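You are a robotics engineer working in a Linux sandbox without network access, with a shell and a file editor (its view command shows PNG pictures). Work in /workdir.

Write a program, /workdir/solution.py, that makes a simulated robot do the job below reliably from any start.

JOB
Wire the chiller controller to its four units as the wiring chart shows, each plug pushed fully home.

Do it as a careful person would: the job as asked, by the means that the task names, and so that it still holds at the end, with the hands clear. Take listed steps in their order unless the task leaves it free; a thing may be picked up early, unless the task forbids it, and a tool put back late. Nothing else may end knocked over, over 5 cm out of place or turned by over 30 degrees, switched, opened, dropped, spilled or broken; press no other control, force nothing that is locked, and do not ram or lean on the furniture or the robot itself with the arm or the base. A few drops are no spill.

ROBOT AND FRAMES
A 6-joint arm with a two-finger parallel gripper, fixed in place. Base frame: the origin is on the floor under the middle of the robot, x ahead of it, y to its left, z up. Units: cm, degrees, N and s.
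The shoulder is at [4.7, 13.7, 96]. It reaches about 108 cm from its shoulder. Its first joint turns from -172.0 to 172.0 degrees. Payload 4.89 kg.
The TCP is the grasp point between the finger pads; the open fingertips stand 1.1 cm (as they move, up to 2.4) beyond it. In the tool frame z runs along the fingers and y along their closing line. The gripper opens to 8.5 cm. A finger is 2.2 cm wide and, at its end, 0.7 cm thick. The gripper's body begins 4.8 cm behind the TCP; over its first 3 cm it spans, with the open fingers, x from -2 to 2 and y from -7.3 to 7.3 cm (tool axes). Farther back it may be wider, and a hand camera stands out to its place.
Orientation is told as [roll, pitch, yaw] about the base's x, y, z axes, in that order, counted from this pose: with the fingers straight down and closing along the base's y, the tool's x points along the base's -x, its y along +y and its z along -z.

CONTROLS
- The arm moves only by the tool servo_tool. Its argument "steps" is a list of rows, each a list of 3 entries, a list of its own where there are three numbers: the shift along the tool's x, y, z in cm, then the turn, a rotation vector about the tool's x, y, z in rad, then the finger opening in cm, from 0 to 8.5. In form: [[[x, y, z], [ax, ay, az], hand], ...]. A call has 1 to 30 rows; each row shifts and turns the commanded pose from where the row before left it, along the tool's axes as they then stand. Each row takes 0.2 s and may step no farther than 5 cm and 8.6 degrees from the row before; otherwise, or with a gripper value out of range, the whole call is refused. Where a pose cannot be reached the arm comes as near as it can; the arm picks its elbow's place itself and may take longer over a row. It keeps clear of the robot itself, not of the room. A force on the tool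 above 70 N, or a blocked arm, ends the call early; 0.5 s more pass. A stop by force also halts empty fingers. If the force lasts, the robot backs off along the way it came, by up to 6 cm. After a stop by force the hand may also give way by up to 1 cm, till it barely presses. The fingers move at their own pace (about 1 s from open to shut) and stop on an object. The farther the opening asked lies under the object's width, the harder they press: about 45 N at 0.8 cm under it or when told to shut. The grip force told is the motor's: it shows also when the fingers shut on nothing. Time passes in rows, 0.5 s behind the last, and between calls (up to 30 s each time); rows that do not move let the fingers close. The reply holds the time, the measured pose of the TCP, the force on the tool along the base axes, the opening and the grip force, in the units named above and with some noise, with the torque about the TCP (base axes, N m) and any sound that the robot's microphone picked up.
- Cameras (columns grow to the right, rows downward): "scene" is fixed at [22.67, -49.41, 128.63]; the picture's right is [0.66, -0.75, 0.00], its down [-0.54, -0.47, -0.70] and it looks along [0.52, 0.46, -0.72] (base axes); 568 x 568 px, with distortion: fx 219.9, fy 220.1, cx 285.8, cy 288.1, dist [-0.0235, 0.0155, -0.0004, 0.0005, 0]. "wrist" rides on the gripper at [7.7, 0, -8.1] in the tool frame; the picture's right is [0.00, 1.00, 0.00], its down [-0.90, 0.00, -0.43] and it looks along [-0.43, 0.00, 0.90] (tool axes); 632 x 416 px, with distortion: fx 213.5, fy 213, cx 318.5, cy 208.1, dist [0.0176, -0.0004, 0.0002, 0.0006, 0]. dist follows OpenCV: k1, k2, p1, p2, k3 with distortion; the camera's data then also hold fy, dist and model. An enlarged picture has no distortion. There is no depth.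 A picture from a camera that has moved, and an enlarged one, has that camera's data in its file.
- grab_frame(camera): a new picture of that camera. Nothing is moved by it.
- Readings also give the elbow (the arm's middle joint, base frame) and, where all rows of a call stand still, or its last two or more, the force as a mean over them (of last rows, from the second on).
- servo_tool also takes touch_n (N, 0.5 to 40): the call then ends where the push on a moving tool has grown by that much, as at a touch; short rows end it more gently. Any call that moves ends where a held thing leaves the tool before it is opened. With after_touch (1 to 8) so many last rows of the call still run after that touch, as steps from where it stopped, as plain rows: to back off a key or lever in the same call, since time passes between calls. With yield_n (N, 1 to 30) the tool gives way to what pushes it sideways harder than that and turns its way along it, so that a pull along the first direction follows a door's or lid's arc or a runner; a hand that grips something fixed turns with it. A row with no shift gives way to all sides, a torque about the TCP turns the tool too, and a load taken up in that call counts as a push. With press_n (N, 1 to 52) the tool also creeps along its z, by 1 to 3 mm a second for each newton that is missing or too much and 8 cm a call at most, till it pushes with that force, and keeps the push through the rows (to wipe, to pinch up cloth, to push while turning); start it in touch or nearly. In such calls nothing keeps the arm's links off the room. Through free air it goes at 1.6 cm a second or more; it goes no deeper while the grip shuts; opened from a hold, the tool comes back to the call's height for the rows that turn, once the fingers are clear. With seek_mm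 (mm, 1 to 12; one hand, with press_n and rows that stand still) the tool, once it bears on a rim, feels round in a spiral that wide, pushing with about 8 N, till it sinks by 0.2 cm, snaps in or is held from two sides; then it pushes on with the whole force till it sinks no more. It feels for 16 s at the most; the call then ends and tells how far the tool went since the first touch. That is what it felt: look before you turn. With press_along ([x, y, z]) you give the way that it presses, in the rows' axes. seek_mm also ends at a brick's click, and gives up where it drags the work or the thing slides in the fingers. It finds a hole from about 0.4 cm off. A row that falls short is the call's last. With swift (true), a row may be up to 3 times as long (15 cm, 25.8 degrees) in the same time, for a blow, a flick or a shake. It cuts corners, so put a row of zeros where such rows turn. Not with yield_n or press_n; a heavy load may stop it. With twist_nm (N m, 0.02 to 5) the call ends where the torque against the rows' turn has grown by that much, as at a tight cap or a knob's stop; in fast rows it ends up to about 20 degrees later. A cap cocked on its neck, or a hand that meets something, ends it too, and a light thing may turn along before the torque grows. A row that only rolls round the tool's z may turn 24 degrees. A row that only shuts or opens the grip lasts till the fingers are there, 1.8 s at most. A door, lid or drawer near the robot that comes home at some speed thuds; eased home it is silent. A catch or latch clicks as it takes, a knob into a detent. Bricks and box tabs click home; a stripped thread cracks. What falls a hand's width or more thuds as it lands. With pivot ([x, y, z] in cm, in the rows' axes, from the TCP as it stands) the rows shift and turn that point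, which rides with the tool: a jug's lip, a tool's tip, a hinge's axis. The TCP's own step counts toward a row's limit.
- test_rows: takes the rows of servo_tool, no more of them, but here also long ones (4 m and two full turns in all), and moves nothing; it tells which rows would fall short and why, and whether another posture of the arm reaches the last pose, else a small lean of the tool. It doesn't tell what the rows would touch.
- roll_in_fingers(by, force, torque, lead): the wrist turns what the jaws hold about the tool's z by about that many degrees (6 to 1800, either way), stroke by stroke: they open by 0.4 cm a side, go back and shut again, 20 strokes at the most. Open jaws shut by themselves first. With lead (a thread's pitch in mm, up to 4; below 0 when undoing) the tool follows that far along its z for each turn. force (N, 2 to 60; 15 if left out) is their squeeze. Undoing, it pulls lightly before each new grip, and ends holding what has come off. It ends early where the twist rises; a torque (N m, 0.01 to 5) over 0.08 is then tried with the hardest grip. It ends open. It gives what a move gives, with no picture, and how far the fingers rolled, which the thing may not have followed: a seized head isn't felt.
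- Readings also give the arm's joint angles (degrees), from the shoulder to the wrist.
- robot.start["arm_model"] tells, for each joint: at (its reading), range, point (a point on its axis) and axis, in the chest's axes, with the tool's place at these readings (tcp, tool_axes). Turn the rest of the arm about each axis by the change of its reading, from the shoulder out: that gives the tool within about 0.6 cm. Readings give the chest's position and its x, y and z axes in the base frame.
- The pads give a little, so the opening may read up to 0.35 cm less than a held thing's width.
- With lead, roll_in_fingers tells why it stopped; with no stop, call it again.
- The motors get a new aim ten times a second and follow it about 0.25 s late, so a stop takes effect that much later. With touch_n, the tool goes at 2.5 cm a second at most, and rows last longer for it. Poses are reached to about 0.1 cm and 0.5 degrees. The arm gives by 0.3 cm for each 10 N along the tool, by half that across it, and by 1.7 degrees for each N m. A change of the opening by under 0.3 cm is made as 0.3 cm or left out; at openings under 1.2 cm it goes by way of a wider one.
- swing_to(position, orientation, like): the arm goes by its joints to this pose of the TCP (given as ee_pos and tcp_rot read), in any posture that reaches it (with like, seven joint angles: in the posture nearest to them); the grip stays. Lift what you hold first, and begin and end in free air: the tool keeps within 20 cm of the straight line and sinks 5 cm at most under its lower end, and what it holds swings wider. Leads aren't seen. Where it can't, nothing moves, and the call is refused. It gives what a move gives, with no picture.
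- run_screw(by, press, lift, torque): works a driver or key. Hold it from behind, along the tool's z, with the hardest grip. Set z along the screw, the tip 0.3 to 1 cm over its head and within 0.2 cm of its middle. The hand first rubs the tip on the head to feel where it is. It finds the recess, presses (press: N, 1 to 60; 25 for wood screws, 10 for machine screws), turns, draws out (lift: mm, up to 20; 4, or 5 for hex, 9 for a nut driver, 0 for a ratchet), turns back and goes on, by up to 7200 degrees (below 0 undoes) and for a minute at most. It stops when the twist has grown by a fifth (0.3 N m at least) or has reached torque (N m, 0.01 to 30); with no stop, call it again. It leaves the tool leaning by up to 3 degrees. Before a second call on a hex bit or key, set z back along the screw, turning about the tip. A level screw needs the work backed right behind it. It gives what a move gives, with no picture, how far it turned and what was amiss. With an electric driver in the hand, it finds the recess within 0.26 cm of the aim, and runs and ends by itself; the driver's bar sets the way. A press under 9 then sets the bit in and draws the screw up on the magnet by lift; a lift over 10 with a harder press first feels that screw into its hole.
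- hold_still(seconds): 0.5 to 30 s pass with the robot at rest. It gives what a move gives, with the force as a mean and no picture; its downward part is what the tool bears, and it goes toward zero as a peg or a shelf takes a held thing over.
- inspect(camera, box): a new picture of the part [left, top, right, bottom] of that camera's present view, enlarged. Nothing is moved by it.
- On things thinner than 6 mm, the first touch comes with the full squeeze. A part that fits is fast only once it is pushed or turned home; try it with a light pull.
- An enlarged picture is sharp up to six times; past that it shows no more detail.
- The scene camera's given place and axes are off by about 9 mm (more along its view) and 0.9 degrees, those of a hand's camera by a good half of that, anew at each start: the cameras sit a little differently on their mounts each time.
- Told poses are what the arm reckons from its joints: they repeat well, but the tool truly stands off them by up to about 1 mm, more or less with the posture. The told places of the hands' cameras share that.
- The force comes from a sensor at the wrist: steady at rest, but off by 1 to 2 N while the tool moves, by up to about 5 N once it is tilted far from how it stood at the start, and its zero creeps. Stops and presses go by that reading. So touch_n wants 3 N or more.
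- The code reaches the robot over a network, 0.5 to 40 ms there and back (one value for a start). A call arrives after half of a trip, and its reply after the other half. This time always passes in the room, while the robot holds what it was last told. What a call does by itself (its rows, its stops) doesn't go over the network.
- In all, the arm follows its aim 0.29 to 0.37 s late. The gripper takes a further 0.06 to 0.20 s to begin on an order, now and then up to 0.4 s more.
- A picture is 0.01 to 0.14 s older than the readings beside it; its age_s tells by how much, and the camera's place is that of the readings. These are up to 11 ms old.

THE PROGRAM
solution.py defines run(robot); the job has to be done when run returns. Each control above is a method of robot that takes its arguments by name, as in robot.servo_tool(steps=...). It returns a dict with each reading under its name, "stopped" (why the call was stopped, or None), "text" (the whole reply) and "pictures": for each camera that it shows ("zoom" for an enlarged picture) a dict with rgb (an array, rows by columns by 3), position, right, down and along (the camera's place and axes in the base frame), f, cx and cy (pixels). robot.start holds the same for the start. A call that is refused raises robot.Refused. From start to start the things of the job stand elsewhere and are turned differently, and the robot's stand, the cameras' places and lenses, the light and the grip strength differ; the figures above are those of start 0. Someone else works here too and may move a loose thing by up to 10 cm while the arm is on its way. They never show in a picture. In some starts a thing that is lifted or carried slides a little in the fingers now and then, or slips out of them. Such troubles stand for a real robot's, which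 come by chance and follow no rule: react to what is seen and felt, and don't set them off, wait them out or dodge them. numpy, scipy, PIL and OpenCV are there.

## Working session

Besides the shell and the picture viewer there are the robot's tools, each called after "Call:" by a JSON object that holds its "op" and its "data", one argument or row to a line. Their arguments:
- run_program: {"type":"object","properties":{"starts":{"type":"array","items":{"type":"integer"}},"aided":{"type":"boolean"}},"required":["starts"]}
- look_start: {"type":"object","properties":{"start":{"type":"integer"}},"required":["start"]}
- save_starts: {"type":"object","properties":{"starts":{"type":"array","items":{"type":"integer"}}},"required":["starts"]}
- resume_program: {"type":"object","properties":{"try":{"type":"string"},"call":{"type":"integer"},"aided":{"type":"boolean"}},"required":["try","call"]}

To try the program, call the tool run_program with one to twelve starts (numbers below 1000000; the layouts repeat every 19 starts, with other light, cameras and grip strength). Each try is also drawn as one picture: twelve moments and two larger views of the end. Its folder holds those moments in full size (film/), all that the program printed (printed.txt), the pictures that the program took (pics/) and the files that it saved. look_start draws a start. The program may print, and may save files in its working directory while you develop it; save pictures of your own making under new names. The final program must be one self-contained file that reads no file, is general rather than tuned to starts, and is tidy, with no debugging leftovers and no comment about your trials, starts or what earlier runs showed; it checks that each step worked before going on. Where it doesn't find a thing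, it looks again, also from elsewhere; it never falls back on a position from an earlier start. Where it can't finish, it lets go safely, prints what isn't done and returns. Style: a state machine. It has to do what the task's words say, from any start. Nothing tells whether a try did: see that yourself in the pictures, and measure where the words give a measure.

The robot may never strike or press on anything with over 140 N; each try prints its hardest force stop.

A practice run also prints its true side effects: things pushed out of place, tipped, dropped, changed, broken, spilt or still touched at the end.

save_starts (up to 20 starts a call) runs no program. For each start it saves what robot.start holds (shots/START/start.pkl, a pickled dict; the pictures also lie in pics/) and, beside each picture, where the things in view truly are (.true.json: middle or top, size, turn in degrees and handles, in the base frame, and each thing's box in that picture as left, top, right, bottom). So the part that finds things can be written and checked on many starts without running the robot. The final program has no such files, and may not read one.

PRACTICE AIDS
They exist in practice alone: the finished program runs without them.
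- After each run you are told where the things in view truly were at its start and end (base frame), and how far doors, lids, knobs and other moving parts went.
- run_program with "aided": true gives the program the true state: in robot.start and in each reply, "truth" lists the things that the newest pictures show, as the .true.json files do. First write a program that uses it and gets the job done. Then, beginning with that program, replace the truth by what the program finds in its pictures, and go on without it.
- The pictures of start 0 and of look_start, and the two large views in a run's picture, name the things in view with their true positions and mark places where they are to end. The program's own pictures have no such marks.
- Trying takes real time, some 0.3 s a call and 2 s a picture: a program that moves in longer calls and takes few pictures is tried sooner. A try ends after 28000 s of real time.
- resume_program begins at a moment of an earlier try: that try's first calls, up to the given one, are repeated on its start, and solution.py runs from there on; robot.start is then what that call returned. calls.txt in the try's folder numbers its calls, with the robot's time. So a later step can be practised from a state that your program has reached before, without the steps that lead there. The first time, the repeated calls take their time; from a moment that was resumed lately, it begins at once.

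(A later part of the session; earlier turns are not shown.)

```bash
cd /workdir && cat src/h_job.py
```

```text
class Socket:
    """A port of the controller or a unit's socket, and the lead that belongs in it."""

    def __init__(self, place, is_port):
        self.place, self.is_port = place, is_port
        self.colour = None
        self.filled = False

    def __str__(self):
        return f"the {self.colour} lead's plug at {'the controller' if self.is_port else 'its unit'}"

    def plug(self, gap=0.0):
        """The socket's plug, with that gap between its body and the face."""
        return Plug(self.colour, self.place - (BODY_HALF[0] + gap) * AHEAD, np.eye(3))


class Wiring:
    """The job as a state machine: each state is a method that returns the next one."""

    def __init__(self, robot):
        self.robot = robot
        self.arm = Arm(robot)
        self.sockets, self.sightings, self.blocks = [], [], []
        self.loose, self.awkward, self.pinched = [], [], []
        self.bench = self.views = self.spot = self.course = None
        self.shifts, self.searches = Counter(), 0
        self.plug = self.target = self.grasp = self.held = self.aimed = None
        self.setbacks = Counter()

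    def run(self):
        state = self.find_controller
        try:
            while state:
                state = state()
        except (Trouble, self.robot.Refused) as trouble:
            print("Stopped:", trouble)
        self.finish()

    def setback(self, what, allowed):
        """Count a step that didn't work, and give up if it happens too often."""
        self.setbacks[what] += 1
        if self.setbacks[what] > allowed:
            raise Trouble(what)

    def travel(self, place, axes):
        """Move the empty hand through free air."""
        if not self.arm.reach(place, axes):
            self.arm.move(self.arm.place + 4 * UP)
            self.setback("something is in the arm's way", 6)

    # Getting to know the bench.

    def find_controller(self):
        arm, scene = self.arm, self.robot.start["pictures"]["scene"]
        heading = bearing_of_leads(View(scene, white=white_of(scene)))
        heading = bearing(arm.place) if heading is None else heading
        for turn, radius in ((0, 46), (0, 58), (20, 50), (-20, 50), (-45, 50), (-20, 38), (20, 38), (45, 50)):
            self.travel(*pose_with_camera_at(turned(heading + turn) @ [radius, 0, 118], heading + turn, 26))
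            for middle, yaw in dark_boxes(arm.look()):
                self.travel(*pose_facing(middle, 42, yaw, 20))
                view = arm.look(middle, 2.4)
                for slant in (0, -20, 20):
                    row = find_port_row(view, middle, yaw + slant)
                    if row:
                        arm.set_frame(row[0] - SOCKET_HEIGHT * UP, row[1])
                        self.sockets = [Socket(place, True) for place in ports_about(SOCKET_HEIGHT * UP, 0)]
                        return self.calibrate
        raise Trouble("the controller wasn't found")

    def sight(self, view, indices):
        """Note where the picture shows these sockets."""
        for index in indices:
            socket = self.sockets[index]
            marks = socket_marks(view, socket.place, socket.is_port, 1.5, 1.5)
            if marks and marks[0][0] > 0.7:
                self.sightings.append((view.picture, index, marks[0][1]))

    def refine(self):
        """Fit the camera's mount, the sockets and the bench frame to all sightings. False if they don't do."""
        if min(Counter(index for _, index, _ in self.sightings)[index] for index in range(len(self.sockets))) < 2:
            return False
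        self.arm.mount, places, miss = adjust(self.arm, self.sightings, [socket.place for socket in self.sockets])
        origin, yaw = places[:4].mean(axis=0) - SOCKET_HEIGHT * UP, bearing(places[0] - places[3]) - 90
        self.arm.set_frame(origin, yaw)
        for socket, place in zip(self.sockets, places):
            socket.place = (place - origin) @ turned(yaw)
        return miss < 1.0

    def calibrate(self):
        middle = SOCKET_HEIGHT * UP
        self.sightings = []
        for yaw, lean, distance in ((0, 20, 27), (-35, 20, 26), (0, 42, 26), (35, 20, 26), (0, 0, 25), (0, 20, 22)):
            self.travel(*pose_facing(middle, distance, yaw, lean))
            self.sight(self.arm.look(middle, distance / 8), range(4))
            if len(self.sightings) == 4:
                self.recentre_ports()
        if self.refine():
            return self.find_units
        self.setback("the ports can't be made out", 2)
        return self.calibrate

    def recentre_ports(self):
        """Put the ports on the lines of sight of the first close picture."""
        for picture, index, pixel in self.sightings:
            self.sockets[index].place = self.arm.view(picture).meet(pixel, 0, 0.0)[0]

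    def find_units(self):
        arm, again = self.arm, self.setbacks["the units weren't found"]
        self.sockets, self.sightings = self.sockets[:4], [seen for seen in self.sightings if seen[1] < 4]
        marks = []
        for side in (1, -1):
            self.travel(*pose_with_camera_at(np.array([-28.0, side * (12 + 6 * again), 30 - 3 * again]), 0, 42))
            middle = np.array([0, side * 28, SOCKET_HEIGHT])
            view = arm.look(middle, 2.4)
            marks += [(score, view.meet(pixel, 0, 0.0)[0]) for score, pixel in socket_marks(view, middle, False, 17, 0.7, step=0.05)]
        places = sorted((place for _, place in sorted(marks, key=lambda mark: -mark[0])[:4]), key=lambda place: -place[1])
        self.sockets += [Socket(place, False) for place in places]
        for index, socket in list(enumerate(self.sockets))[4:]:
            for yaw, lean in ((-22, 20), (0, 32), (22, 20)):
                self.travel(*pose_facing(socket.place, 24, yaw, lean))
                self.sight(arm.look(socket.place + UP, 5), [index])
        if len(places) == 4 and self.refine():
            self.blocks = equipment_blocks([socket.place for socket in self.sockets[4:]])
            return self.read_chart
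        self.setback("the units weren't found", 3)
        return self.find_units

    def read_chart(self):
        arm, again = self.arm, self.setbacks["the chart can't be read"]
        ports, units = self.sockets[:4], self.sockets[4:]
        if again:
            self.sightings = []
            for index, socket in enumerate(self.sockets):
                self.travel(*pose_facing(socket.place, 22 + again, 8 * (again - 2), 36))
                self.sightings.append((arm.look(socket.place + UP, 4.5).picture, index, None))
        prints = [print_over_socket(self.head_on_view(index), socket.place, socket.is_port)
                  for index, socket in enumerate(self.sockets)]
        self.travel(*pose_with_camera_at(np.array([-26.0 + 2 * again, 3.0 * again * (-1) ** again, 32]), 0, 45))
        rows = chart_rows(arm.look(np.array([14.0, 0, 14]), 2.2))
        numbers = rows and pair_up([row[1] for row in rows], prints[:4], (16, 24))
        names = rows and pair_up([row[2] for row in rows], prints[4:], (128, 16))
        if not (numbers and names):
            self.setback("the chart can't be read", 4)
            return self.read_chart
        for (colour, _, _), port, unit in zip(rows, numbers, names):
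            ports[port].colour = units[unit].colour = colour
        arm.grip(3.2)
        return self.survey

    def head_on_view(self, index):
        views = [self.arm.view(picture) for picture, seen, _ in self.sightings if seen == index]
        return max(views, key=lambda view: view.axes[0, 2])

    # Deciding what to do next.

    def sockets_of(self, colour):
        return [socket for socket in self.sockets if socket.colour == colour]

    def open_sockets(self, colour):
        return [socket for socket in self.sockets_of(colour) if not socket.filled]

    def seated_plugs(self):
        return [socket.plug() for socket in self.sockets if socket.filled]

    def loose_of(self, colour):
        return [plug for plug in self.loose if plug.colour == colour]

    def others_than(self, plug):
        return [other for other in self.loose + self.seated_plugs() if not other.is_near(plug, 1.45)]

    def obstacles(self, plug):
        """The equipment and all plugs but this one."""
        return self.blocks + [plug_block(other) for other in self.others_than(plug)]

    def partner_of(self, plug):
        """Where the lead's other plug is, as far as that is known."""
        return next((other.place for other in self.others_than(plug) if other.colour == plug.colour), plug.place)

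    def failures_at(self, plug):
        return sum(other.is_near(plug, 2.0) for other in self.awkward)

    def cable_to_come(self, colour):
        return hanging_cable(*(socket.place for socket in self.sockets_of(colour)))

    def gaps_between_boxes(self):
        first, second, third, fourth = (socket.place[1] for socket in self.sockets[4:])
        edge = (CONTROLLER_SIZE[1] - UNIT_SIZE[1]) / 2
        return [(first + second) / 2, (second + edge) / 2, (third - edge) / 2, (third + fourth) / 2]

    def survey(self):
        """Look down on the bench: which plugs are in their sockets, and where do the others lie?

        While a lead's plugs are missing, look from other places, and take less certain sightings too."""
        back, outward, zoom = ((15, 0, 1.8), (7, 0, 1.6), (22, 11, 1.5))[self.searches % 3]
        views = []
        for y in sorted(self.gaps_between_boxes(), key=lambda y: -y * self.arm.place[1]):
            eye = np.array([-back, y + np.sign(y) * outward * (abs(y) > 15), 43.0])
            self.travel(*self.arm.within_reach(*pose_with_camera_at(eye, 0, -6)))
            views.append(self.arm.look(eye * [1, 1, 0], zoom))
        self.bench = BenchMap(views, self.arm.base)
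        for socket in self.sockets:
            view = self.bench.view_of(socket.place)
            if socket.filled and not self.searches and not shows_plug(view, socket.plug()):
                socket.filled = False
        found = [(merit - 0.01 * abs(plug.place[1] - view.eye[1]), plug) for view in views
                 for merit, plug in loose_plugs(view, self.seated_plugs(), self.blocks)
                 if merit > 0.45 - 0.06 * self.searches]
        self.loose = []
        for _, plug in distinct(found):
            if len(self.loose_of(plug.colour)) < len(self.open_sockets(plug.colour)):
                self.loose.append(plug)
        if self.searches < 3 and any(self.open_sockets(colour) and not self.loose_of(colour) for colour in HUE_BANDS):
            self.searches += 1
            return self.survey
        self.searches = 0
        return self.choose

    def best_plug_of(self, colour):
        def awkwardness(plug):
            return (2 * self.failures_at(plug) + 3 * is_covered(self.bench.view_of(plug.place), plug)
                    + 0.5 * self.bench.unfitness(plug)[self.bench.cells(plug.place)] + (plug.yaw / 90) ** 2)

        return min(self.loose_of(colour), key=awkwardness)

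    def plan(self):
        """The order to wire the leads in, and the lead to lay aside first (or None).

        No loose lead should get under a fitted one, and a lead is only lifted once nothing lies on it."""
        colours = [colour for colour in HUE_BANDS if self.loose_of(colour)]
        movable = [colour for colour in colours if len(self.open_sockets(colour)) == 2 and self.shifts[colour] < 3]
        on_top = {colour: [other for other in movable if other != colour and self.bench.lies_on(other, colour)]
                  for colour in colours}
        crossed = {colour: [other for other in movable if self.bench.is_crossed(other, self.cable_to_come(colour))]
                   for colour in colours}

        def moves(order):
            """For each lead in turn, those that have to be laid aside before it, upper ones first."""
            gone, errands = [], []
            for lead in order:
                pending = [other for other in crossed[lead] + on_top[lead] if other != lead]
                pending += [upper for other in pending if other not in gone for upper in on_top[other]]
                errands.append(sorted(set(pending) - set(gone), key=lambda other: (len(on_top[other]), other)))
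                gone += [*errands[-1], lead]
            return errands

        def cost(order):
            stuck = min(self.failures_at(plug) for plug in self.loose_of(order[0])) > 2
            begun = len(self.open_sockets(order[0])) == 1
            errands = moves(order)
            return sum(map(len, errands)) + 0.01 * len(errands[0]) + (20 if stuck else -10 * begun)

        order = min(itertools.permutations(colours), key=cost)
        return order, next(iter(moves(order)[0]), None)

    def choose(self):
        """Pick the next plug and where it goes: into a socket (target) or to a place on the bench (spot).

        A lead that is loose at both ends also gets a course to be laid along."""
        self.target = self.spot = self.course = None
        if all(socket.filled for socket in self.sockets):
            return self.check
        if not self.loose:
            self.setback("a plug can't be found", 2)
            return self.survey
        order, in_the_way = self.plan()
        colour = in_the_way or order[0]
        self.plug, sockets = self.best_plug_of(colour), self.open_sockets(colour)
        if in_the_way:
            coming = [self.cable_to_come(other) for other in order if other != colour]
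            self.course = _, bend, end = self.bench.course_aside(colour, order, coming)
            self.spot = Plug(colour, end + BODY_HALF[2] * UP, turned(bearing(end - bend)))
        else:
            self.target = sockets[0]
            if len(sockets) == 2:
                self.course = self.bench.course_to(colour, sockets[0].place, sockets[1].place, order)
        return self.study

    # Taking a plug.

    def look_down(self, eye, point, zoom):
        """An enlarged picture of the point, from about there but clear of the equipment."""
        self.travel(*self.arm.within_reach(*pose_with_camera_at(np.array([min(eye[0], -5.0), eye[1], 31.0]), 0, 8)))
        return self.arm.look(point, zoom)

    def study(self):
        """Look closely at the chosen plug, from its side and from above, and decide how to take it."""
        plug, failures = self.plug, self.failures_at(self.plug)
        side = np.sign(-plug.axes[:, 1] @ [2.0, 0.5 * np.sign(plug.place[1]), 0]) * (-1) ** (failures // 2)
        aslant = self.look_down(plug.at([-1, 17 * side, 0]), plug.place + UP, 4.5)
        above = self.look_down(plug.at([-2.5, 0, 0]), plug.at([-5, 0, 0]), 2.6)
        lying = fit_plug([above], plug, LYING_SPREAD)[0]
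        if not shows_plug(above, lying) and not failures:
            return self.failed_at_plug("a plug doesn't lie as it seemed to")
        self.views = [above, aslant]
        plug, confirmed = fit_resting_plug(self.views, lying)
        self.plug = plug = plug if confirmed > 0.45 else lying
        backwards = abs(plug.yaw) > WRIST_TURN - 5
        if confirmed > 0.45 and failures % 2 == 0:
            self.grasp = best_grasp(above, plug, self.obstacles(plug), 180 * backwards)
            if self.grasp:
                return self.turn_round if backwards else self.pick_up
        self.grasp = best_pinch(above, plug, self.obstacles(plug), self.pinched)
        return self.pull_out if self.grasp else self.failed_at_plug("the fingers don't get to a plug")

    def turn_round(self):
        """A plug that points backwards is taken from the front, and first laid down turned round."""
        goal, partner = (self.target or self.spot).place, self.partner_of(self.plug)
        place = self.bench.clear_place(self.plug, self.plug.place, partner)
        self.target = self.course = None
        self.spot = Plug(self.plug.colour, place, turned(np.copysign(55, goal[1] - partner[1])))
        return self.pick_up

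    def failed_at_plug(self, what):
        self.awkward.append(self.plug)
        self.setback(what, 20)
        return self.rise

    def hover(self):
        self.arm.opening = self.grasp.opening
        self.travel(*self.arm.within_reach(self.grasp.place + 17 * UP, self.grasp.axes))
        self.travel(self.grasp.place + 4.5 * UP, self.grasp.axes)

    def descend(self):
        """Lower the open fingers to the grasp. False if they don't get there."""
        arm, grasp = self.arm, self.grasp
        arm.reach(grasp.place + 2.8 * UP, grasp.axes, within=0.15, step=1.0, touch_n=8)
        if arm.is_at(grasp.place + 2.8 * UP, grasp.axes, 0.4):
            arm.move(grasp.place, step=0.4, touch_n=5)
        return arm.is_at(grasp.place, grasp.axes, 0.45)

    def holding(self):
        return 1.25 < self.arm.width < 1.85

    def grip_plug(self):
        """Shut the fingers on the plug. If they don't hold it, open them again and return False."""
        self.held = self.grasp.aligned.relative_to(self.arm.place, self.arm.axes)
        self.held.place[1] = 0.0
        self.arm.grip(0)
        if not self.holding():
            self.let_go(self.grasp.opening)
        return self.held is not None

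    def pick_up(self):
        self.hover()
        close = self.arm.look(self.plug.place, 5.0)
        plug = fit_plug([*self.views, close], self.plug, RESTING_SPREAD)[0]
        plug, confirmed = fit_plug([close], plug, SETTLED_SPREAD, (0.25, 0.12))
        self.grasp = Grasp(plug, **self.grasp.style)
        if confirmed < 0.4 or not self.descend():
            return self.failed_at_plug("the fingers don't get to a plug")
        if not self.grip_plug():
            return self.failed_at_plug("a plug can't be gripped")
        return self.carry if self.course is None else self.hoist

    def pull_out(self):
        """Draw a plug that can't be taken where it lies to a clear place, by its cone or cable."""
        arm, grasp = self.arm, self.grasp
        self.pinched.append(grasp.plug.place)
        self.hover()
        if not self.descend():
            return self.failed_at_plug("the fingers don't get to a plug")
        arm.grip(0)
        if not 0.08 < arm.width < 1.2:
            self.let_go(grasp.opening)
            return self.failed_at_plug("a plug can't be gripped")
        start, end = grasp.place + 1.0 * UP, grasp.place + 1.0 * UP + self.bench.best_draw(self.plug, grasp.plug)
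        if not arm.follow([(start, grasp.axes), (end, grasp.axes)], step=0.8, touch_n=SNAG_FORCE):
            back = start - arm.place
            arm.move(arm.place + back * min(2.5 / np.linalg.norm(back), 1), step=0.8, touch_n=SNAG_FORCE)
        self.let_go(2.6)
        self.setback("the plugs can't be laid clear", 25)
        return self.rise

    def let_go(self, opening):
        self.arm.grip(opening)
        self.held = None

    def lift_hand(self):
        """Raise the empty hand; if a cable hangs on it, give way to the cable until it slides off."""
        arm = self.arm
        for _ in range(8):
            if arm.place[2] > 17 or arm.move(arm.place * [1, 1, 0] + 18 * UP, step=1.0, touch_n=SNAG_FORCE):
                return True
            pull = arm.force * [1, 1, 0]
            aside = arm.place + 3 * pull / max(np.linalg.norm(pull), 2.0)
            if hand_clearance(aside, arm.axes, arm.opening, self.blocks) > 0.5:
                arm.move(aside, step=0.6, touch_n=SNAG_FORCE)
        return False

    def rise(self):
        if not self.lift_hand():
            raise Trouble("the hand is caught in the leads")
        return self.survey

    # Carrying a plug.

    def pose_for(self, plug):
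        """The hand's pose that puts the held plug where the given one is."""
        axes = plug.axes @ self.held.axes.T
        return plug.place - axes @ self.held.place, axes

    def arrival(self):
        """Where carrying ends: before the socket or over the spot."""
        if self.target:
            return self.target.plug(PIN_LENGTH + STANDOFF)
        return Plug(self.spot.colour, self.spot.place + 2.5 * UP, self.spot.axes)

    def carry_along(self, poses, then):
        if self.arm.follow(poses, step=1.0, turn=4.0, touch_n=SNAG_FORCE):
            return then
        self.arm.grip(0)
        if not self.holding():
            return self.lost_plug
        self.awkward.append(self.plug)
        self.setback("the leads keep snagging", 15)
        return self.give_up_plug

    def carry(self):
        """Take the plug a short way, over the fitted cables."""
        start, start_axes = self.arm.goal, self.arm.goal_axes
        end, axes = self.pose_for(self.arrival())
        height = min(CARRY_HEIGHT, max(start[2] + 3, end[2] + 1) + 0.6 * np.linalg.norm(end - start))
        first, last = (np.array([min(place[0], CARRY_LANE), place[1], height])
                       for place in (0.85 * start + 0.15 * end, 0.1 * start + 0.9 * end))
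        halfway = turned((bearing(-axes[:, 0]) - bearing(-start_axes[:, 0])) / 2) @ start_axes
        path = [(start + 3 * UP, start_axes), (first, start_axes), ((first + last) / 2, halfway), (last, axes),
                (end + 2 * UP, axes), (end, axes)]
        return self.carry_along(path, self.aim if self.target else self.lay_down)

    def pose_over(self, point, height, hanging=1.0, yaw=0.0):
        """The hand's pose that lets the cable hang down on the point, with the plug's nose up and outward.

        As hanging goes from 1 to 0, the plug comes to be level, at that yaw and right over the point."""
        yaw += hanging * (bearing(point - self.arm.base) - yaw)
        place = point * [1, 1, 0] + height * UP + hanging * HANG_BACK * heading_to(yaw)
        return self.arm.within_reach(*self.pose_for(Plug(self.held.colour, place, turned(yaw, hanging * HOIST_PITCH))))

    def hoist(self):
        """Peel the lead off the bench, towards its other plug, until it hangs free."""
        arm, start, partner = self.arm, self.plug.place, self.partner_of(self.plug)
        path = [(arm.goal + 3 * UP, arm.goal_axes)]
        for share, height, hanging, back in ((0.2, 17, 0.4, 14), (0.7, 34, 1, 12), (1, HOIST_HEIGHT, 1, 9)):
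            point = start + share * (partner - start)
            path.append(self.pose_over(np.minimum(point, [-back, np.inf, 0]), height, hanging, self.plug.yaw))
        return self.carry_along(path, self.lay_out)

    def lay_out(self):
        """Set the hanging plug down at the course's start, and pay the cable out along it."""
        (free, bend, _), end = self.course, self.arrival()
        path = [self.pose_over(free, HOIST_HEIGHT)]
        for laid in np.linspace(0, 1.8, 7):
            point = free + laid * (bend - free) if laid < 1 else bend + (laid - 1) * (end.place - bend)
            height = end.place[2] + (1 - laid / 2) * CABLE_LENGTH
            path.append(self.pose_over(point, height, min((2 - laid) / 1.2, 1), end.yaw))
        return self.carry_along([*path, self.pose_for(end)], self.aim if self.target else self.lay_down)

    def lost_plug(self):
        self.let_go(3.2)
        self.setback("the plugs keep slipping out of the fingers", 20)
        return self.rise

    def give_up_plug(self):
        """Take the held plug to a clear place nearby, to be picked up afresh."""
        arm = self.arm
        now, partner = self.held.moved(arm.place, arm.axes), self.partner_of(self.plug)
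        towards = (partner - now.place) * [1, 1, 0]
        wish = now.place + 3 * towards / max(np.linalg.norm(towards), 3.0)
        self.target, self.spot = None, Plug(now.colour, self.bench.clear_place(self.plug, wish, partner), turned(now.yaw))
        for _ in range(3):
            if arm.move(*self.pose_for(self.arrival()), step=1.0, turn=4.0, touch_n=SNAG_FORCE + 2):
                break
        return self.lay_down

    def lay_down(self):
        arm = self.arm
        self.shifts[self.held.colour] += 1
        place, axes = self.pose_for(self.spot)
        for _ in range(3):
            if arm.move(np.append(arm.goal[:2], place[2]), axes, step=0.5, touch_n=4) or arm.place[2] < place[2] + 3:
                break
        self.let_go(2.8)
        return self.rise

    # Plugging it in.

    def aim(self):
        """See how the plug sits in the fingers, and just where the socket is."""
        arm, socket = self.arm, self.target
        if not self.holding():
            return self.lost_plug
        expected = self.held.moved(arm.place, arm.axes)
        view = arm.look(expected.at([-0.4, 0, 0]), 3.8)
        plug, confirmed = fit_plug([view], expected, HELD_SPREAD)
        self.held = plug.relative_to(arm.place, arm.axes)
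        marks = socket_marks(view, socket.place, socket.is_port, 0.6, 0.6)
        seen = view.meet(marks[0][1], 0, socket.place[0])[0] if marks and marks[0][0] > 0.7 else socket.place
        self.aimed = Plug(socket.colour, socket.plug().place + seen - socket.place, np.eye(3))
        if confirmed < 0.45:
            self.setback("the plugs don't sit right in the fingers", 15)
            return self.give_up_plug
        return self.enter

    def gap(self):
        """How far the held plug's body is from the socket's face."""
        return self.aimed.place[0] - self.held.moved(self.arm.place, self.arm.axes).place[0]

    def enter(self):
        arm = self.arm
        home, axes = self.pose_for(self.aimed)
        arm.reach(home - (PIN_LENGTH + 0.5) * AHEAD, axes, within=0.1, step=0.4, touch_n=6)
        arm.move(arm.goal + (self.gap() - 0.8) * AHEAD, step=0.15)
        return self.push_home

    def push(self):
        """Push on in short steps, giving way sideways, and ease off again. True if the plug snapped in."""
        arm, snapped, idle = self.arm, False, self.arm.force[0]
        for _ in range(18):
            push = idle - arm.force[0]
            on_face = push > 10 and self.gap() > PIN_LENGTH - 0.2
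            if (push > 15) if snapped else (on_face or push > HARDEST_PUSH or self.gap() < -0.55):
                break
            arm.move(arm.goal + 0.2 * AHEAD + GIVE / 2 * arm.force * [0, 1, 1], rest=3)
            snapped = snapped or arm.heard("snap")
        for _ in range(2):
            arm.move(arm.goal + GIVE * (arm.force + 2 * AHEAD) * [1, 0.4, 0.4], step=0.3, rest=3)
        return snapped

    def push_home(self):
        if self.push():
            self.target.filled = True
            return self.release
        self.arm.move(self.arm.goal - (PIN_LENGTH + STANDOFF) * AHEAD, step=0.4)
        self.setback("the plugs don't go home", 12)
        return self.give_up_plug

    def release(self):
        arm = self.arm
        self.let_go(2.7)
        arm.move(arm.goal - 3 * arm.goal_axes[:, 2], step=0.6, touch_n=SNAG_FORCE)
        return self.rise

    # Ending.

    def check(self):
        """Look closely at every plug in its socket."""
        for socket in sorted(self.sockets, key=lambda socket: -socket.place[1] * np.sign(self.arm.place[1])):
            home = socket.plug()
            view = self.look_down(home.place, home.place, 6)
            fits = [fit_plug([view], socket.plug(gap), SEATED_SPREAD) for gap in (0.0, 0.6)]
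            plug, confirmed = max(fits, key=lambda fit: round(fit[1], 1))
            if not shows_plug(view, plug):
                socket.filled = False
            elif home.place[0] - plug.place[0] > WIDEST_SEATED_GAP and self.shifts[socket] < 2:
                self.shifts[socket] += 1
                self.plug, self.target = plug, socket
                return self.push_again
        return None if all(socket.filled for socket in self.sockets) else self.survey

    def push_again(self):
        """Grip a plug that stands off its socket and push it home."""
        self.grasp, self.aimed = Grasp(self.plug, opening=2.7), self.target.plug()
        self.hover()
        if self.descend() and self.grip_plug():
            self.push()
        else:
            self.target.filled = False
        return self.release

    def finish(self):
        """Put down what is in the hand, take the hand clear and tell what isn't done."""
        if self.held:
            self.give_up_plug()
            self.lay_down()
        if self.blocks:
            self.lift_hand()
        if not any(socket.colour for socket in self.sockets):
            print("Not done: none of the leads is wired")
        for socket in self.sockets:
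            if socket.colour and not socket.filled:
                print("Not done:", socket)


def run(robot):
    Wiring(robot).run()
```

```bash
cd /workdir && cat src/f_plugs.py src/z_debug.py && cat dev/cyc.py dev/lg.py dev/multi.py dev/see.py dev/build.sh
```

```text
class Plug:
    """A plug's colour and pose: the middle of its body, and axes with x towards the pin."""

    def __init__(self, colour, place, axes):
        self.colour, self.place, self.axes = colour, np.array(place, float), axes

    @property
    def yaw(self):
        return bearing(self.axes[:, 0])

    @property
    def pitch(self):
        return float(np.degrees(np.arcsin(self.axes[2, 0])))

    @property
    def tip(self):
        return self.at([BODY_HALF[0] + PIN_LENGTH, 0, 0])

    def at(self, points):
        return self.place + np.asarray(points) @ self.axes.T

    def is_near(self, other, distance):
        return self.colour == other.colour and np.linalg.norm(self.place - other.place) < distance

    def moved(self, place, axes):
        """This plug in the frame that the given pose is told in."""
        return Plug(self.colour, place + axes @ self.place, axes @ self.axes)

    def relative_to(self, place, axes):
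        return self.moved(-axes.T @ place, axes.T)


def plug_surfaces():
    """Points on a plug's two convex parts: the rounded body and the cone behind it."""
    height, spin = np.linspace(-1, 1, 700), np.arange(700) * 2.39996
    ball = np.column_stack([np.sqrt(1 - height ** 2) * np.cos(spin), np.sqrt(1 - height ** 2) * np.sin(spin), height])
    body = np.where(ball < 0, -1, 1) * (BODY_HALF - BODY_ROUNDING) + BODY_ROUNDING * ball
    cone = [[-BODY_HALF[0] - back, radius * np.cos(angle), radius * np.sin(angle)]
            for back, radius in zip((0, CONE_LENGTH), CONE_RADII) for angle in np.radians(np.arange(0, 360, 12))]
    return body, np.array(cone)


PLUG_SURFACES = plug_surfaces()


def plug_outline(view, plug):
    """Points of the plug (in its own frame) that lie on its outline, and the picture's normals there."""
    clouds = [view.project(plug.at(surface)).astype(np.float32) for surface in PLUG_SURFACES]
    hulls = [cv2.convexHull(cloud, returnPoints=False).ravel() for cloud in clouds]
    points, normals = [], []
    for part, count in ((0, 72), (1, 24)):
        loop = np.append(hulls[part], hulls[part][0])
        pixels, surface = clouds[part][loop], PLUG_SURFACES[part][loop]
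        sides = np.diff(pixels, axis=0)
        lengths = np.linalg.norm(sides, axis=1) + 1e-9
        run = np.concatenate([[0], np.cumsum(lengths)])
        for distance in (np.arange(count) + 0.5) * run[-1] / count:
            side = np.searchsorted(run, distance) - 1
            share = (distance - run[side]) / lengths[side]
            pixel = pixels[side] + share * sides[side]
            point = surface[side] + share * (surface[side + 1] - surface[side])
            covered = cv2.pointPolygonTest(clouds[1 - part][hulls[1 - part]], tuple(map(float, pixel)), True) > -2
            on_cable = point[0] < 0.02 - BODY_HALF[0] - CONE_LENGTH and abs(point[1]) < 0.24
            if not covered and not on_cable:
                normal = np.array([sides[side][1], -sides[side][0]]) / lengths[side]
                points.append(point)
                normals.append(normal * np.sign(normal @ (pixel - pixels.mean(axis=0))))
    return np.array(points), np.array(normals)


def plug_edges(view, plug, search):
    """Where the picture shows the plug's outline: (points, normals, pixels, pixels per cm, points tried)."""
    points, normals = plug_outline(view, plug)
    scale = view.focal[0] / max((plug.place - view.eye) @ view.axes[:, 2], 1.0)
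    if len(points) < 20:
        return np.zeros((0, 3)), np.zeros((0, 2)), np.zeros((0, 2)), scale, 20
    steps = np.arange(-search * scale - 2, search * scale + 2, 0.25)
    lines = view.project(plug.at(points))[:, None] + steps[None, :, None] * normals[:, None]
    profiles = sampled(view.vividness[plug.colour], lines)
    falls = profiles[:, :-8] - profiles[:, 8:]
    best = falls.argmax(axis=1)
    found = (falls.max(axis=1) > 5) & (best > 0) & (best < falls.shape[1] - 1)
    return points[found], normals[found], lines[np.arange(len(best)), best + 4][found], scale, len(points)


def fit_plug(views, guess, spread, searches=(0.45, 0.25, 0.12, 0.12)):
    """Fit a plug's outline to pictures: (plug, least share of the outline that one of them confirms).

    spread tells how far it may be from the guess, along and about its own axes."""
    spread = np.array(spread, float)

    def posed(x):
        return Plug(guess.colour, guess.at(x[:3]), guess.axes @ Rotation.from_rotvec(np.radians(x[3:])).as_matrix())

    def misses(x):
        return [((view.project(posed(x).at(points)) - pixels) * normals).sum(axis=1) / scale
                for view, (points, normals, pixels, scale, _) in zip(views, edges)]

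    def costs(x):
        miss = np.concatenate(misses(x)) / (0.2 * search)
        return np.concatenate([np.sign(miss) * np.sqrt(np.log1p(miss ** 2)) * 0.2 * search / 0.04, x / spread])

    change = np.zeros(6)
    for search in searches:
        edges = [plug_edges(view, posed(change), search) for view in views]
        if min(len(edge[0]) for edge in edges) < 12:
            return guess, 0.0
        change = least_squares(costs, change, x_scale=spread, max_nfev=20).x
    return posed(change), min(np.sum(np.abs(miss) < max(0.06, 1.0 / scale)) / tried
                              for miss, (*_, scale, tried) in zip(misses(change), edges))


def fit_resting_plug(views, lying):
    """Like fit_plug, for a plug that the first picture shows so, but that may be propped up by cables."""
    sight = views[0].project(lying.place)
    guesses = [Plug(lying.colour, views[0].meet(sight, 2, height)[0], turned(lying.yaw, pitch))
               for height, pitch in ((0.85, 0), (1.4, -25), (1.6, 0), (2.4, -30), (2.4, 0), (3.2, 0), (4.2, 0))]
    return max((fit_plug(views, guess, RESTING_SPREAD) for guess in guesses), key=lambda fit: round(fit[1], 1))


PLUG_INSIDE = np.array([(x, y) for x in (-1.2, -0.6, 0, 0.6, 1.2) for y in (-0.55, 0, 0.55)]
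                       + [(x, 0) for x in (-1.8, -2.1, -2.4, -2.7, -3.1, -3.5)] * 2)
PLUG_OUTSIDE = np.array([(x, y) for x in (-1, 0, 1) for y in (-1.4, 1.4)] + [(2.2, y) for y in (-0.5, 0, 0.5)] * 2
                        + [(x, y) for x in (-2.3, -3.0) for y in (-0.8, 0.8)])


def shows_plug(view, plug):
    top = plane_grid(plug.at([0, 0, BODY_HALF[2]]), plug.axes[:, 0], plug.axes[:, 1], 1.2, 0.5, 0.1)
    return view.sample(view.masks[plug.colour], top).mean() > 0.4


def loose_plugs(view, seated, blocks):
    """(merit, plug) for what may be a loose plug on the bench under the camera, best first."""
    step = 0.1
    grid = plane_grid(np.array([-13.0, view.eye[1], BODY_HALF[2]]), AHEAD, LEFT, 23, 33, step)
    masks = {colour: mask.copy() for colour, mask in view.masks.items()}
    for plug in seated:
        corners = view.project(plug.at(PLUG_SURFACES[0] * 1.15)).astype(np.int32)
        cv2.fillConvexPoly(masks[plug.colour], cv2.convexHull(corners), 0.0)
    free = grid[..., 1] < LAYING_AREA[1][1] + 5
    for middle, _, half in blocks:
        free &= np.any(np.abs(grid - middle) > half, axis=2)
    maps = {colour: view.sample(mask, grid) * free for colour, mask in masks.items()}
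    shifts = np.array(list(itertools.product(np.arange(-6, 7, 2.0), repeat=2)))
    yaws = np.arange(0, 360, 10.0)
    turns = np.array([turned(yaw)[:2, :2] for yaw in yaws])
    found = []
    for colour, own in maps.items():
        covered = np.maximum(own, 0.6 * np.minimum(sum(maps.values()) - own, 1))
        density = cv2.GaussianBlur(own, (0, 0), 0.55 / step)
        for seed in np.argwhere((density > 0.42) & (density == cv2.dilate(density, disc(1.4 / step)))):
            def mean_over(image, pattern):
                pixels = seed[::-1] + shifts[:, None, None] + np.einsum("aij,pj->api", turns, pattern / step)
                return sampled(image, pixels.reshape(-1, len(pattern), 2)).mean(axis=1)

            score = mean_over(covered, PLUG_INSIDE) - mean_over(own, PLUG_OUTSIDE)
            shift, turn = divmod(int(score.argmax()), len(yaws))
            guess = Plug(colour, grid[tuple(seed)] + step * np.append(shifts[shift], 0), turned(yaws[turn]))
            plug, confirmed = fit_plug([view], guess, LYING_SPREAD, (0.5, 0.25))
            found.append((confirmed * min(2 * score.max(), 1), plug))
    return distinct(found)


def distinct(found):
    """Of sightings (merit, plug) of the same plug, the best one each; best first."""
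    kept = []
    for merit, plug in sorted(found, key=lambda item: -item[0]):
        if not any(other.is_near(plug, 1.45) for _, other in kept):
            kept.append((merit, plug))
    return kept



import pickle, time
np.set_printoptions(precision=2, suppress=True, linewidth=200)
LOG = open('log.txt', 'w')
def log(*a):
    print(*a, file=LOG); LOG.flush()
PICS = []
_look = Arm.look
def look(self, *a, **k):
    v = _look(self, *a, **k)
    PICS.append(dict(state=STATE[0], n=STATE[1], picture=v.picture, origin=self.origin, frame=self.frame, mount=self.mount, white=self.white, place=self.place, axes=self.axes))
    return v
Arm.look = look
STATE = ['', 0]
class Spy:
    def __init__(s, r): s._r = r; s.truth = None; s.calls = 0
    def __getattr__(s, k):
        f = getattr(s._r, k)
        if not callable(f) or k == 'Refused': return f
        def g(**kw):
            r = f(**kw); s.calls += 1
            if k in ('inspect', 'grab_frame') and 'truth' in r: s.truth = r['truth']
            if r.get('stopped') or r.get('heard'): log('   !', s.calls, r.get('stopped'), r.get('heard'), r.get('force'))
            if k == 'servo_tool' and STATE[0] in ('enter', 'push_home') or k == 'servo_tool' and STATE[0] == 'push_again' and s.w.held:
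                w = s.w; a = w.arm; old = a.reading; a.reading = r
                PEAK[0] = max(PEAK[0], -a.force[0])
                if r.get('heard'): PUSH.append(f'{PEAK[1]:.0f}')
                PEAK[1:] = [PEAK[0]]
                log('      gap %.2f' % w.gap(), 'F', a.force, 'yz', (w.held.moved(a.place, a.axes).tip - w.aimed.tip)[1:], 'w', a.width, r['text'][-160:] if 'seek_mm' in kw else ''); a.reading = old
            return r
        return g
def vs_truth(w, plug):
    T = w.robot.truth
    if not T: return ''
    T = T['things'] if isinstance(T, dict) else T
    a = w.arm; p = plug.at([-.13, 0, 0])
    c = [(a.frame.T @ (np.array(t['centre']) - a.origin), t) for t in T if t['name'] == plug.colour + ' plug']
    if not c: return 'none'
    q, t = min(c, key=lambda x: np.linalg.norm(x[0] - p))
    return f"err {p - q} yaw {wrapped(plug.yaw + bearing(a.frame[:, 0]) - t['yaw'] - 90):.0f} tilt {t['tilt']}"
def desc(p): return f"{p.colour[0]}({p.place[0]:.1f},{p.place[1]:.1f},{p.place[2]:.2f}|{p.yaw:.0f},{p.pitch:.0f})"
_fit = fit_plug
def fit_plug(views, guess, spread, *a):
    p, c = _fit(views, guess, spread, *a)
    if STATE[0] not in ('survey', 'study', 'check'):
        d = p.relative_to(guess.place, guess.axes)
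        log('   fit', desc(p), 'conf %.2f' % c, 'd', d.place, np.degrees(Rotation.from_matrix(d.axes).as_rotvec()).round(1), vs_truth(W[0], p))
    if STATE[0] == 'check' and guess.place[0] > -1.9: CHK.append(f'{p.place[0] - guess.place[0]:.2f}/{c:.1f}')
    return p, c
_rest = fit_resting_plug
def fit_resting_plug(views, lying):
    p, c = _rest(views, lying)
    log('   rest', desc(p), 'conf %.2f' % c, 'roll %.0f' % np.degrees(np.arcsin(p.axes[2, 1])), vs_truth(W[0], p))
    return p, c
W = []; CHK = []; PUSH = []; PEAK = [0]
def wrap_state(name):
    f = getattr(Wiring, name)
    def g(self):
        STATE[0] = name; STATE[1] += 1
        if name == 'enter': PEAK[:] = [0, 0]
        log(STATE[1], name, 'call', self.robot.calls, 't', self.arm.reading.get('clock'))
        nxt = f(self)
        if name == 'choose': log('   loose', ' '.join(desc(p) for p in self.loose)); log('   ->', self.plug and desc(self.plug), self.target and self.target.place, self.spot and desc(self.spot), 'course', None if self.course is None else self.course[:, :2].round(0).astype(int).tolist())
        if name == 'study' and nxt.__name__ != 'rise': log('   ', desc(self.grasp.plug), self.grasp.style)
        if name in ('carry', 'hoist', 'lay_out'): log('   F', self.arm.force, 'off', self.arm.place - self.arm.goal)
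        if name == 'aim' and self.held: log('   socket seen', self.aimed.place - self.target.plug().place)
        if name == 'read_chart': log('   ', [(s.colour, s.place.round(2).tolist()) for s in self.sockets])
        return nxt
    g.__name__ = name
    setattr(Wiring, name, g)
for name in 'find_controller calibrate find_units read_chart choose pick_up close_fingers rise carry lost_plug put_down aim enter push_home release check study pull_out survey lay_down give_up_plug hoist lay_out turn_round push_again'.split():
    if hasattr(Wiring, name): wrap_state(name)
_grip = Arm.grip
def grip(self, o):
    _grip(self, o)
    if o == 0: log('   width', self.width, self.reading['gripper_force'], 'F', self.force, 'off', self.place - self.goal)
Arm.grip = grip
_setback = Wiring.setback
def setback(self, what, allowed):
    log('   SETBACK', what); _setback(self, what, allowed)
Wiring.setback = setback
def run(robot):
    spy = Spy(robot); w = Wiring(spy); spy.w = w; W.append(w); t = time.process_time()
    try:
        w.run()
    finally:
        pickle.dump(PICS, open('pics.pkl', 'wb'))
        print('CHECK', ' '.join(CHK)); print('PUSH', ' '.join(PUSH))
        print('SUMMARY filled', sum(s.filled for s in w.sockets), dict(w.setbacks), 'cpu', round(time.process_time() - t))
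"""cyc.py run... : one line per survey cycle"""
import sys,re; sys.path.insert(0,'dev')
from lg import blocks
def cycles(run):
    out=[];cur=None
    for b in blocks(run):
        n,name=b[0].split()[:2]
        if name=='survey': cur=[n]; out.append(cur)
        if cur is None: cur=[n]; out.append(cur)
        txt='\n'.join(b[1:])
        if name=='choose':
            m=re.search(r'-> (\S+) (\[.*?\]|None) (\S+) course (.*)',txt)
            if m: cur.append(re.sub(r',\d\.\d\d\|','|',m[1])+('>S%.0f'%float(m[2].strip('[]').split()[1]) if m[2]!='None' else '>'+'aside')+('' if m[4]=='None' else m[4].replace(' ','').replace('],[',' ').strip('[]').join('{}')))
        elif name in('pull_out','give_up_plug','lost_plug','push_again','turn_round'): cur.append(name.upper())
        if name=='study':
            m=re.search(r"'lean': (\d+), 'twist': (\S+), 'floor': (\S+), 'opening': (\d\.\d)",txt)
            if m and m.groups()!=('20','0','0.2','3.2'): cur.append('g'+'/'.join(m.groups()))
        if name=='study':
            m=re.search(r'rest \S+,(\S+)\|\S+,(\S+)\) conf (\S+)',txt)
            if m and (float(m[1])>1.1 or abs(float(m[2]))>6 or float(m[3])<.6): cur.append(f'z{m[1]}/p{m[2]}/c{m[3]}')
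        if name=='survey' and len(out)>1 and len(out[-2])==1 and out[-2][0]!='1': cur.append('RESURVEY')
        if name=='aim':
            m=re.search(r'conf (\S+) d \[(.*?)\] \[(.*?)\]',txt)
            if m:
                d=[float(x) for x in m[2].split()]; r=[float(x) for x in m[3].split()]
                if float(m[1])<.75 or max(map(abs,d))>.25 or max(map(abs,r))>3.5: cur.append(f'aim[{m[1]} {d} {r}]')
        for l in b[1:]:
            if 'SETBACK' in l and 'laid clear' not in l: cur.append('!'+l.split('SETBACK ')[1][:26])
            if l.startswith('   !') and 'snap' not in l and name not in('lay_down',): cur.append(f"{name}:{'TOUCH' if 'TOUCH' in l else l.split(None,2)[2][:60]}")
            if l.startswith('   width') and name=='pick_up' and abs(float(l.split()[1])-1.6)>.04: cur.append('w'+l.split()[1])
    return out
if __name__=='__main__':
    odd='-o' in sys.argv
    for run in sys.argv[1:]:
        if run=='-o': continue
        C=cycles(run); print('==',run,len(C),'cycles')
        for c in C:
            if len(c)>(2 if odd else 1) and not (odd and len(c)==3 and c[2][0] in 'gw'): print('  ',' '.join(c))
"""lg.py run from to : states of a run's log"""
import re,sys,glob
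def blocks(run):
    L=open(glob.glob(f'runs/{run}/log.txt')[0]).read().split('\n'); B=[]
    for l in L:
        if re.match(r'\d+ ',l): B.append([l])
        elif B and not l.startswith('chest'): B[-1].append(re.sub(r'the force on the tool changed.*?got','TOUCH',l))
    return B
if __name__=='__main__':
    B=blocks(sys.argv[1])
    for b in B[int(sys.argv[2])-1:int(sys.argv[3])]: print('\n'.join(l[:190] for l in b))
"""multi.py cols scale run:spec,spec ..."""
import sys; sys.path.insert(0,'dev')
from see import *
ims=[]
for a in sys.argv[3:]:
    run,specs=a.split(':'); P=load(run); specs=specs.split(',')
    if specs==['tops']: specs=[str(n) for n in sorted({p['n'] for p in P if p['state'] in ('choose','survey')})]
    ims+=sum([pick(P,s) for s in specs],[])
mont(ims,'/tmp/m.png',int(sys.argv[1]),float(sys.argv[2]))
"""see.py run cols scale n[.k] ... : montage of the program's pictures by state number (turned upright)"""
import sys,glob,json,time; sys.path[:0]=['dev','.']
from mont import mont
import pickle,numpy as np,cv2
exec(''.join(open(f).read() for f in sorted(glob.glob('src/[a-g]_*.py'))))
np.set_printoptions(precision=2,suppress=True,linewidth=170)
def load(run):
    P=pickle.load(open(glob.glob(f'runs/{run}/pics.pkl')[0],'rb'))
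    for p in P: p['view']=View(p['picture'],p['origin'],p['frame'],p['mount'],p['white'])
    return P
def top(ps,step=0.14):
    grid=plane_grid(np.array([-14,5,0.5]),-LEFT,-AHEAD,50,22,step)
    out=np.zeros(grid.shape,np.float32); best=np.full(grid.shape[:2],1e9)
    for p in ps:
        v=p['view']; im=v.sample(v.rgb,grid); d=np.abs(grid[...,1]-v.eye[1])+1e3*(im.sum(2)==0)
        m=d<best; out[m]=im[m]; best[m]=d[m]
    return np.clip(out,0,255).astype(np.uint8)[...,::-1].copy()
def pick(P,spec):
    n,*k=spec.split('.'); ps=[p for p in P if p['n']==int(n)]
    if k: ps=[ps[int(k[0])]]
    ims=[top(ps)] if ps[0]['state'] in ('choose','survey') and not k else [p['picture']['rgb'][::-1,::-1,::-1].copy() for p in ps]
    for im in ims: cv2.putText(im,spec+' '+ps[0]['state'],(5,22),0,.7,(255,255,255),2)
    return ims
if __name__=='__main__':
    P=load(sys.argv[1]); specs=sys.argv[4:]
    if specs==['tops']: specs=[str(n) for n in sorted({p['n'] for p in P if p['state'] in ('choose','survey')})]
    mont(sum([pick(P,s) for s in specs],[]),'/tmp/m.png',int(sys.argv[2]),float(sys.argv[3]))
#!/bin/bash
cd /workdir
if [ "$1" = final ]; then cat src/[a-h]_*.py > solution.py; else cat src/[a-h]_*.py src/z_debug.py > solution.py; fi
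python3 -m py_compile solution.py && (python3 -m pyflakes solution.py 2>/dev/null | grep -v redefinition; wc -l solution.py)
```

```bash
cd /workdir && python3 dev/cyc.py 015_start1 015_start3
```

```text
== 015_start1 51 cycles
   5 b(-5.9,-14.5|-16,0)>aside{-7,39 -29,31 -7,23}
   13 g(-2.5,2.8|-36,-0)>aside{-11,-36 -29,-22 -25,1} g10/0/0.08/2.2 PULL_OUT
   18 g(-8.4,1.5|-17,0)>aside{-11,-36 -29,-22 -25,1} g20/0/0.55/3.2 pick_up:TOUCH !the fingers don't get to a
   23 g(-8.3,1.4|-18,-0)>aside{-11,-36 -29,-22 -25,1} g10/-20/0.08/2.9 PULL_OUT
   28 y(-2.2,17.0|29,-0)>aside{-11,-39 -29,-24 -25,-1} g20/-12/0.2/3.2
   36 r(-7.2,-31.2|-34,0)>S-7{-12,26 -21,5 -2,-7}
   47 r(-9.6,24.0|60,0)>S18 g20/-22/0.55/3.2 z2.15/p7/c0.92 w1.69 aim[0.87 [0.0, 0.03, 0.03] [-1.3, -5.8, -0.1]]
   57 g(-14.0,-5.3|-33,-0)>S-2{-7,-31 -21,-14 -2,-2} g10/0/0.08/2.2 PULL_OUT
   62 g(-20.1,-2.9|-74,-0)>S-2{-7,-31 -21,-14 -2,-2} g10/0/0.08/2.2 PULL_OUT
   67 y(-11.4,-35.2|-31,0)>S7{-8,-21 -22,-3 -2,7}
   78 y(-9.0,-17.7|-54,0)>S-18 w1.69
   88 g(-21.9,6.4|-32,-0)>S-2{-7,-26 -23,-10 -2,-2} g10/0/0.08/2.2 PULL_OUT
   93 g(-25.1,10.3|-67,-0)>S-2{-7,-26 -23,-10 -2,-2} g10/0/0.08/2.2 PULL_OUT
   98 g(-24.4,21.5|-30,-1)>S-2{-7,-26 -23,-10 -2,-2} g25/-38/0.08/3.5 PULL_OUT
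   103 g(-23.8,29.4|-50,-0)>S-2{-7,-26 -23,-10 -2,-2} g10/0/0.08/2.2 z1.31/p-6/c0.88 PULL_OUT
   108 g(-26.6,32.9|-88,0)>S-2{-7,-26 -23,-10 -2,-2} g10/0/0.08/2.2 PULL_OUT
   113 g(-25.2,41.7|-87,1)>S-2{-7,-26 -23,-10 -2,-2} g10/0/0.08/2.2 PULL_OUT
   118 g(-23.7,50.2|-41,0)>S-2{-7,-26 -23,-10 -2,-2} g20/0/0.55/3.2 pick_up:TOUCH !the fingers don't get to a
   123 g(-25.7,48.1|-84,0)>S-2{-7,-26 -23,-10 -2,-2} g10/0/0.08/2.2 PULL_OUT
   128 g(-26.1,48.7|-83,1)>S-2{-7,-26 -23,-10 -2,-2} g10/0/0.08/2.2 PULL_OUT !the fingers don't get to a
   133 g(-26.1,48.6|-83,1)>S-2{-7,-26 -23,-10 -2,-2} g10/20/0.08/2.9 PULL_OUT !the fingers don't get to a
   138 g(-26.1,48.6|-83,1)>S-2{-7,-26 -23,-10 -2,-2} g10/0/0.08/2.2 PULL_OUT !the fingers don't get to a
   143 g(-24.0,50.8|-38,0)>S-2{-7,-26 -23,-10 -2,-2} g10/-38/0.08/3.5 PULL_OUT !the fingers don't get to a
   148 g(-24.0,50.9|-38,0)>S-2{-7,-26 -23,-10 -2,-2} g10/0/0.08/2.2 PULL_OUT
   153 g(-23.6,51.8|-31,0)>S-2{-7,-26 -23,-10 -2,-2} g10/-38/0.08/3.5 PULL_OUT !the fingers don't get to a
   158 b(-8.6,36.8|-8,0)>S2{-7,26 -23,10 -2,2}
   169 b(-8.1,24.2|52,0)>S30 w1.69
   179 g(-23.7,51.8|-30,0)>S-2{-7,-26 -23,-10 -2,-2} g10/-20/0.08/2.9 PULL_OUT !the fingers don't get to a
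   184 g(-23.6,51.8|-30,0)>S-2{-7,-26 -23,-10 -2,-2} g20/0/0.55/3.2 pick_up:TOUCH !the fingers don't get to a
   189 g(-25.1,49.4|-72,1)>S-2{-7,-26 -23,-10 -2,-2} g10/-38/0.08/3.5 PULL_OUT !the fingers don't get to a
   194 g(-23.6,51.8|-30,1)>S-2{-7,-26 -23,-10 -2,-2} g10/-38/0.08/3.5 PULL_OUT !the fingers don't get to a
   199 g(-23.7,51.8|-30,0)>S-2{-7,-26 -23,-10 -2,-2} g20/0/0.55/3.2 pick_up:TOUCH !the fingers don't get to a
   204 g(-23.6,51.8|-31,0)>S-2{-7,-26 -23,-10 -2,-2} g10/0/0.08/2.2 PULL_OUT
   209 g(-27.4,46.8|-24,0)>S-2{-7,-26 -23,-10 -2,-2} g20/0/0.55/3.2 pick_up:TOUCH !the fingers don't get to a
   214 g(-27.4,46.7|-25,-0)>S-2{-7,-26 -23,-10 -2,-2} g10/0/0.08/2.2 PULL_OUT
   220 RESURVEY
   221 g(-23.5,53.2|-17,-0)>S-2{-7,-26 -23,-10 -2,-2} g10/38/0.08/3.5 PULL_OUT
   227 RESURVEY
   229 RESURVEY g(-23.4,53.2|-16,-3)>aside !a plug can't be found
   232 RESURVEY
   234 RESURVEY g(-23.4,53.2|-16,-3)>aside !a plug can't be found
   237 RESURVEY
   239 RESURVEY !a plug can't be found
== 015_start3 28 cycles
   5 b(-10.0,-4.3|-14,0)>aside{-7,34 -29,26 -14,44}
   13 g(-7.2,11.8|-100,-0)>aside{-25,9 -29,-14 -7,-22} g10/20/0.08/2.9 PULL_OUT
   18 g(-9.6,14.1|-32,-1)>aside{-7,-22 -29,-14 -25,9} g10/-20/0.08/2.9 z1.08/p-10/c0.91 PULL_OUT
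   23 b(-8.9,32.2|4,-0)>S2{-7,13 -24,-2 -2,2} aim[0.87 [-0.02, -0.11, -0.05] [-0.2, -4.3, -0.3]]
   34 b(-8.1,13.8|56,0)>S30
   44 y(-27.3,12.7|4,0)>S7{-7,-12 -24,3 -2,7}
   55 y(-8.2,-9.0|-2,0)>S-18 w1.73
   65 g(-16.0,12.6|-34,-0)>aside{-14,34 -29,16 -7,24} g10/-20/0.08/2.9 PULL_OUT
   70 r(-13.4,-25.6|28,0)>S-7{-20,14 -24,-9 -2,-7} aim[0.89 [-0.02, -0.11, -0.04] [-0.5, -4.5, 0.5]]
   81 r(-19.4,10.7|83,0)>S18 w1.68
   91 g(-16.8,21.4|-68,0)>S-2{-7,-26 -23,-10 -2,-2} g10/0/0.08/2.2 PULL_OUT
   96 g(-18.0,30.8|-88,-0)>S-2{-7,-26 -23,-10 -2,-2} g20/0/0.55/3.2 pick_up:TOUCH !the fingers don't get to a
   101 g(-17.9,30.6|-85,-0)>S-2{-7,-26 -23,-10 -2,-2} g10/0/0.08/2.2 PULL_OUT
   106 g(-17.9,32.3|-88,0)>S-2{-7,-26 -23,-10 -2,-2} g10/0/0.08/2.2 PULL_OUT !the fingers don't get to a
   111 g(-17.9,32.3|-87,-0)>S-2{-7,-26 -23,-10 -2,-2} g20/0/0.55/3.2 pick_up:TOUCH !the fingers don't get to a
   116 g(-17.9,32.3|-86,0)>S-2{-7,-26 -23,-10 -2,-2} g10/0/0.08/2.2 PULL_OUT !the fingers don't get to a
   121 g(-17.9,32.3|-87,0)>S-2{-7,-26 -23,-10 -2,-2} g20/0/0.55/3.2 pick_up:TOUCH !the fingers don't get to a
   126 g(-17.9,32.2|-86,-0)>S-2{-7,-26 -23,-10 -2,-2} g10/0/0.08/2.2 PULL_OUT !the fingers don't get to a
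   131 g(-17.9,32.2|-85,0)>S-2{-7,-26 -23,-10 -2,-2} g20/0/0.55/3.2 pick_up:TOUCH !the fingers don't get to a
   136 g(-17.8,32.2|-85,0)>S-2{-7,-26 -23,-10 -2,-2} g10/0/0.08/2.2 PULL_OUT !the fingers don't get to a
   141 g(-17.8,32.2|-85,0)>S-2{-7,-26 -23,-10 -2,-2} g20/0/0.55/3.2 pick_up:TOUCH !the fingers don't get to a
   146 g(-17.8,32.1|-85,-0)>S-2{-7,-26 -23,-10 -2,-2} g10/38/0.08/3.5 PULL_OUT
   151 g(-13.5,38.8|-59,1)>S-2{-7,-26 -23,-10 -2,-2} g10/20/0.08/2.9 PULL_OUT
   156 g(-20.2,43.4|0,0)>S-2{-7,-26 -23,-10 -2,-2} g10/0/0.08/2.2 PULL_OUT
   161 g(-19.3,47.9|0,-0)>S-2{-7,-26 -23,-10 -2,-2}
   172 g(-8.6,-20.1|-50,0)>S-30
   182 g(-8.5,-20.1|-51,-1)>aside
```

```bash
cd /workdir && python3 dev/multi.py 2 1.0 015_start1:4,12,17,22,27,56,61,87 && cp /tmp/m.png /tmp/m1.png && python3 dev/multi.py 3 0.8 015_start1:14,19,24,58,63,89,94,99,104 
```

```text
Traceback (most recent call last):
  File "/workdir/dev/multi.py", line 8, in <module>
    ims+=sum([pick(P,s) for s in specs],[])
              ~~~~^^^^^
  File "/workdir/dev/see.py", line 21, in pick
    ims=[top(ps)] if ps[0]['state'] in ('choose','survey') and not k else [p['picture']['rgb'][::-1,::-1,::-1].copy() for p in ps]
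                     ~~^^^
IndexError: list index out of range
```

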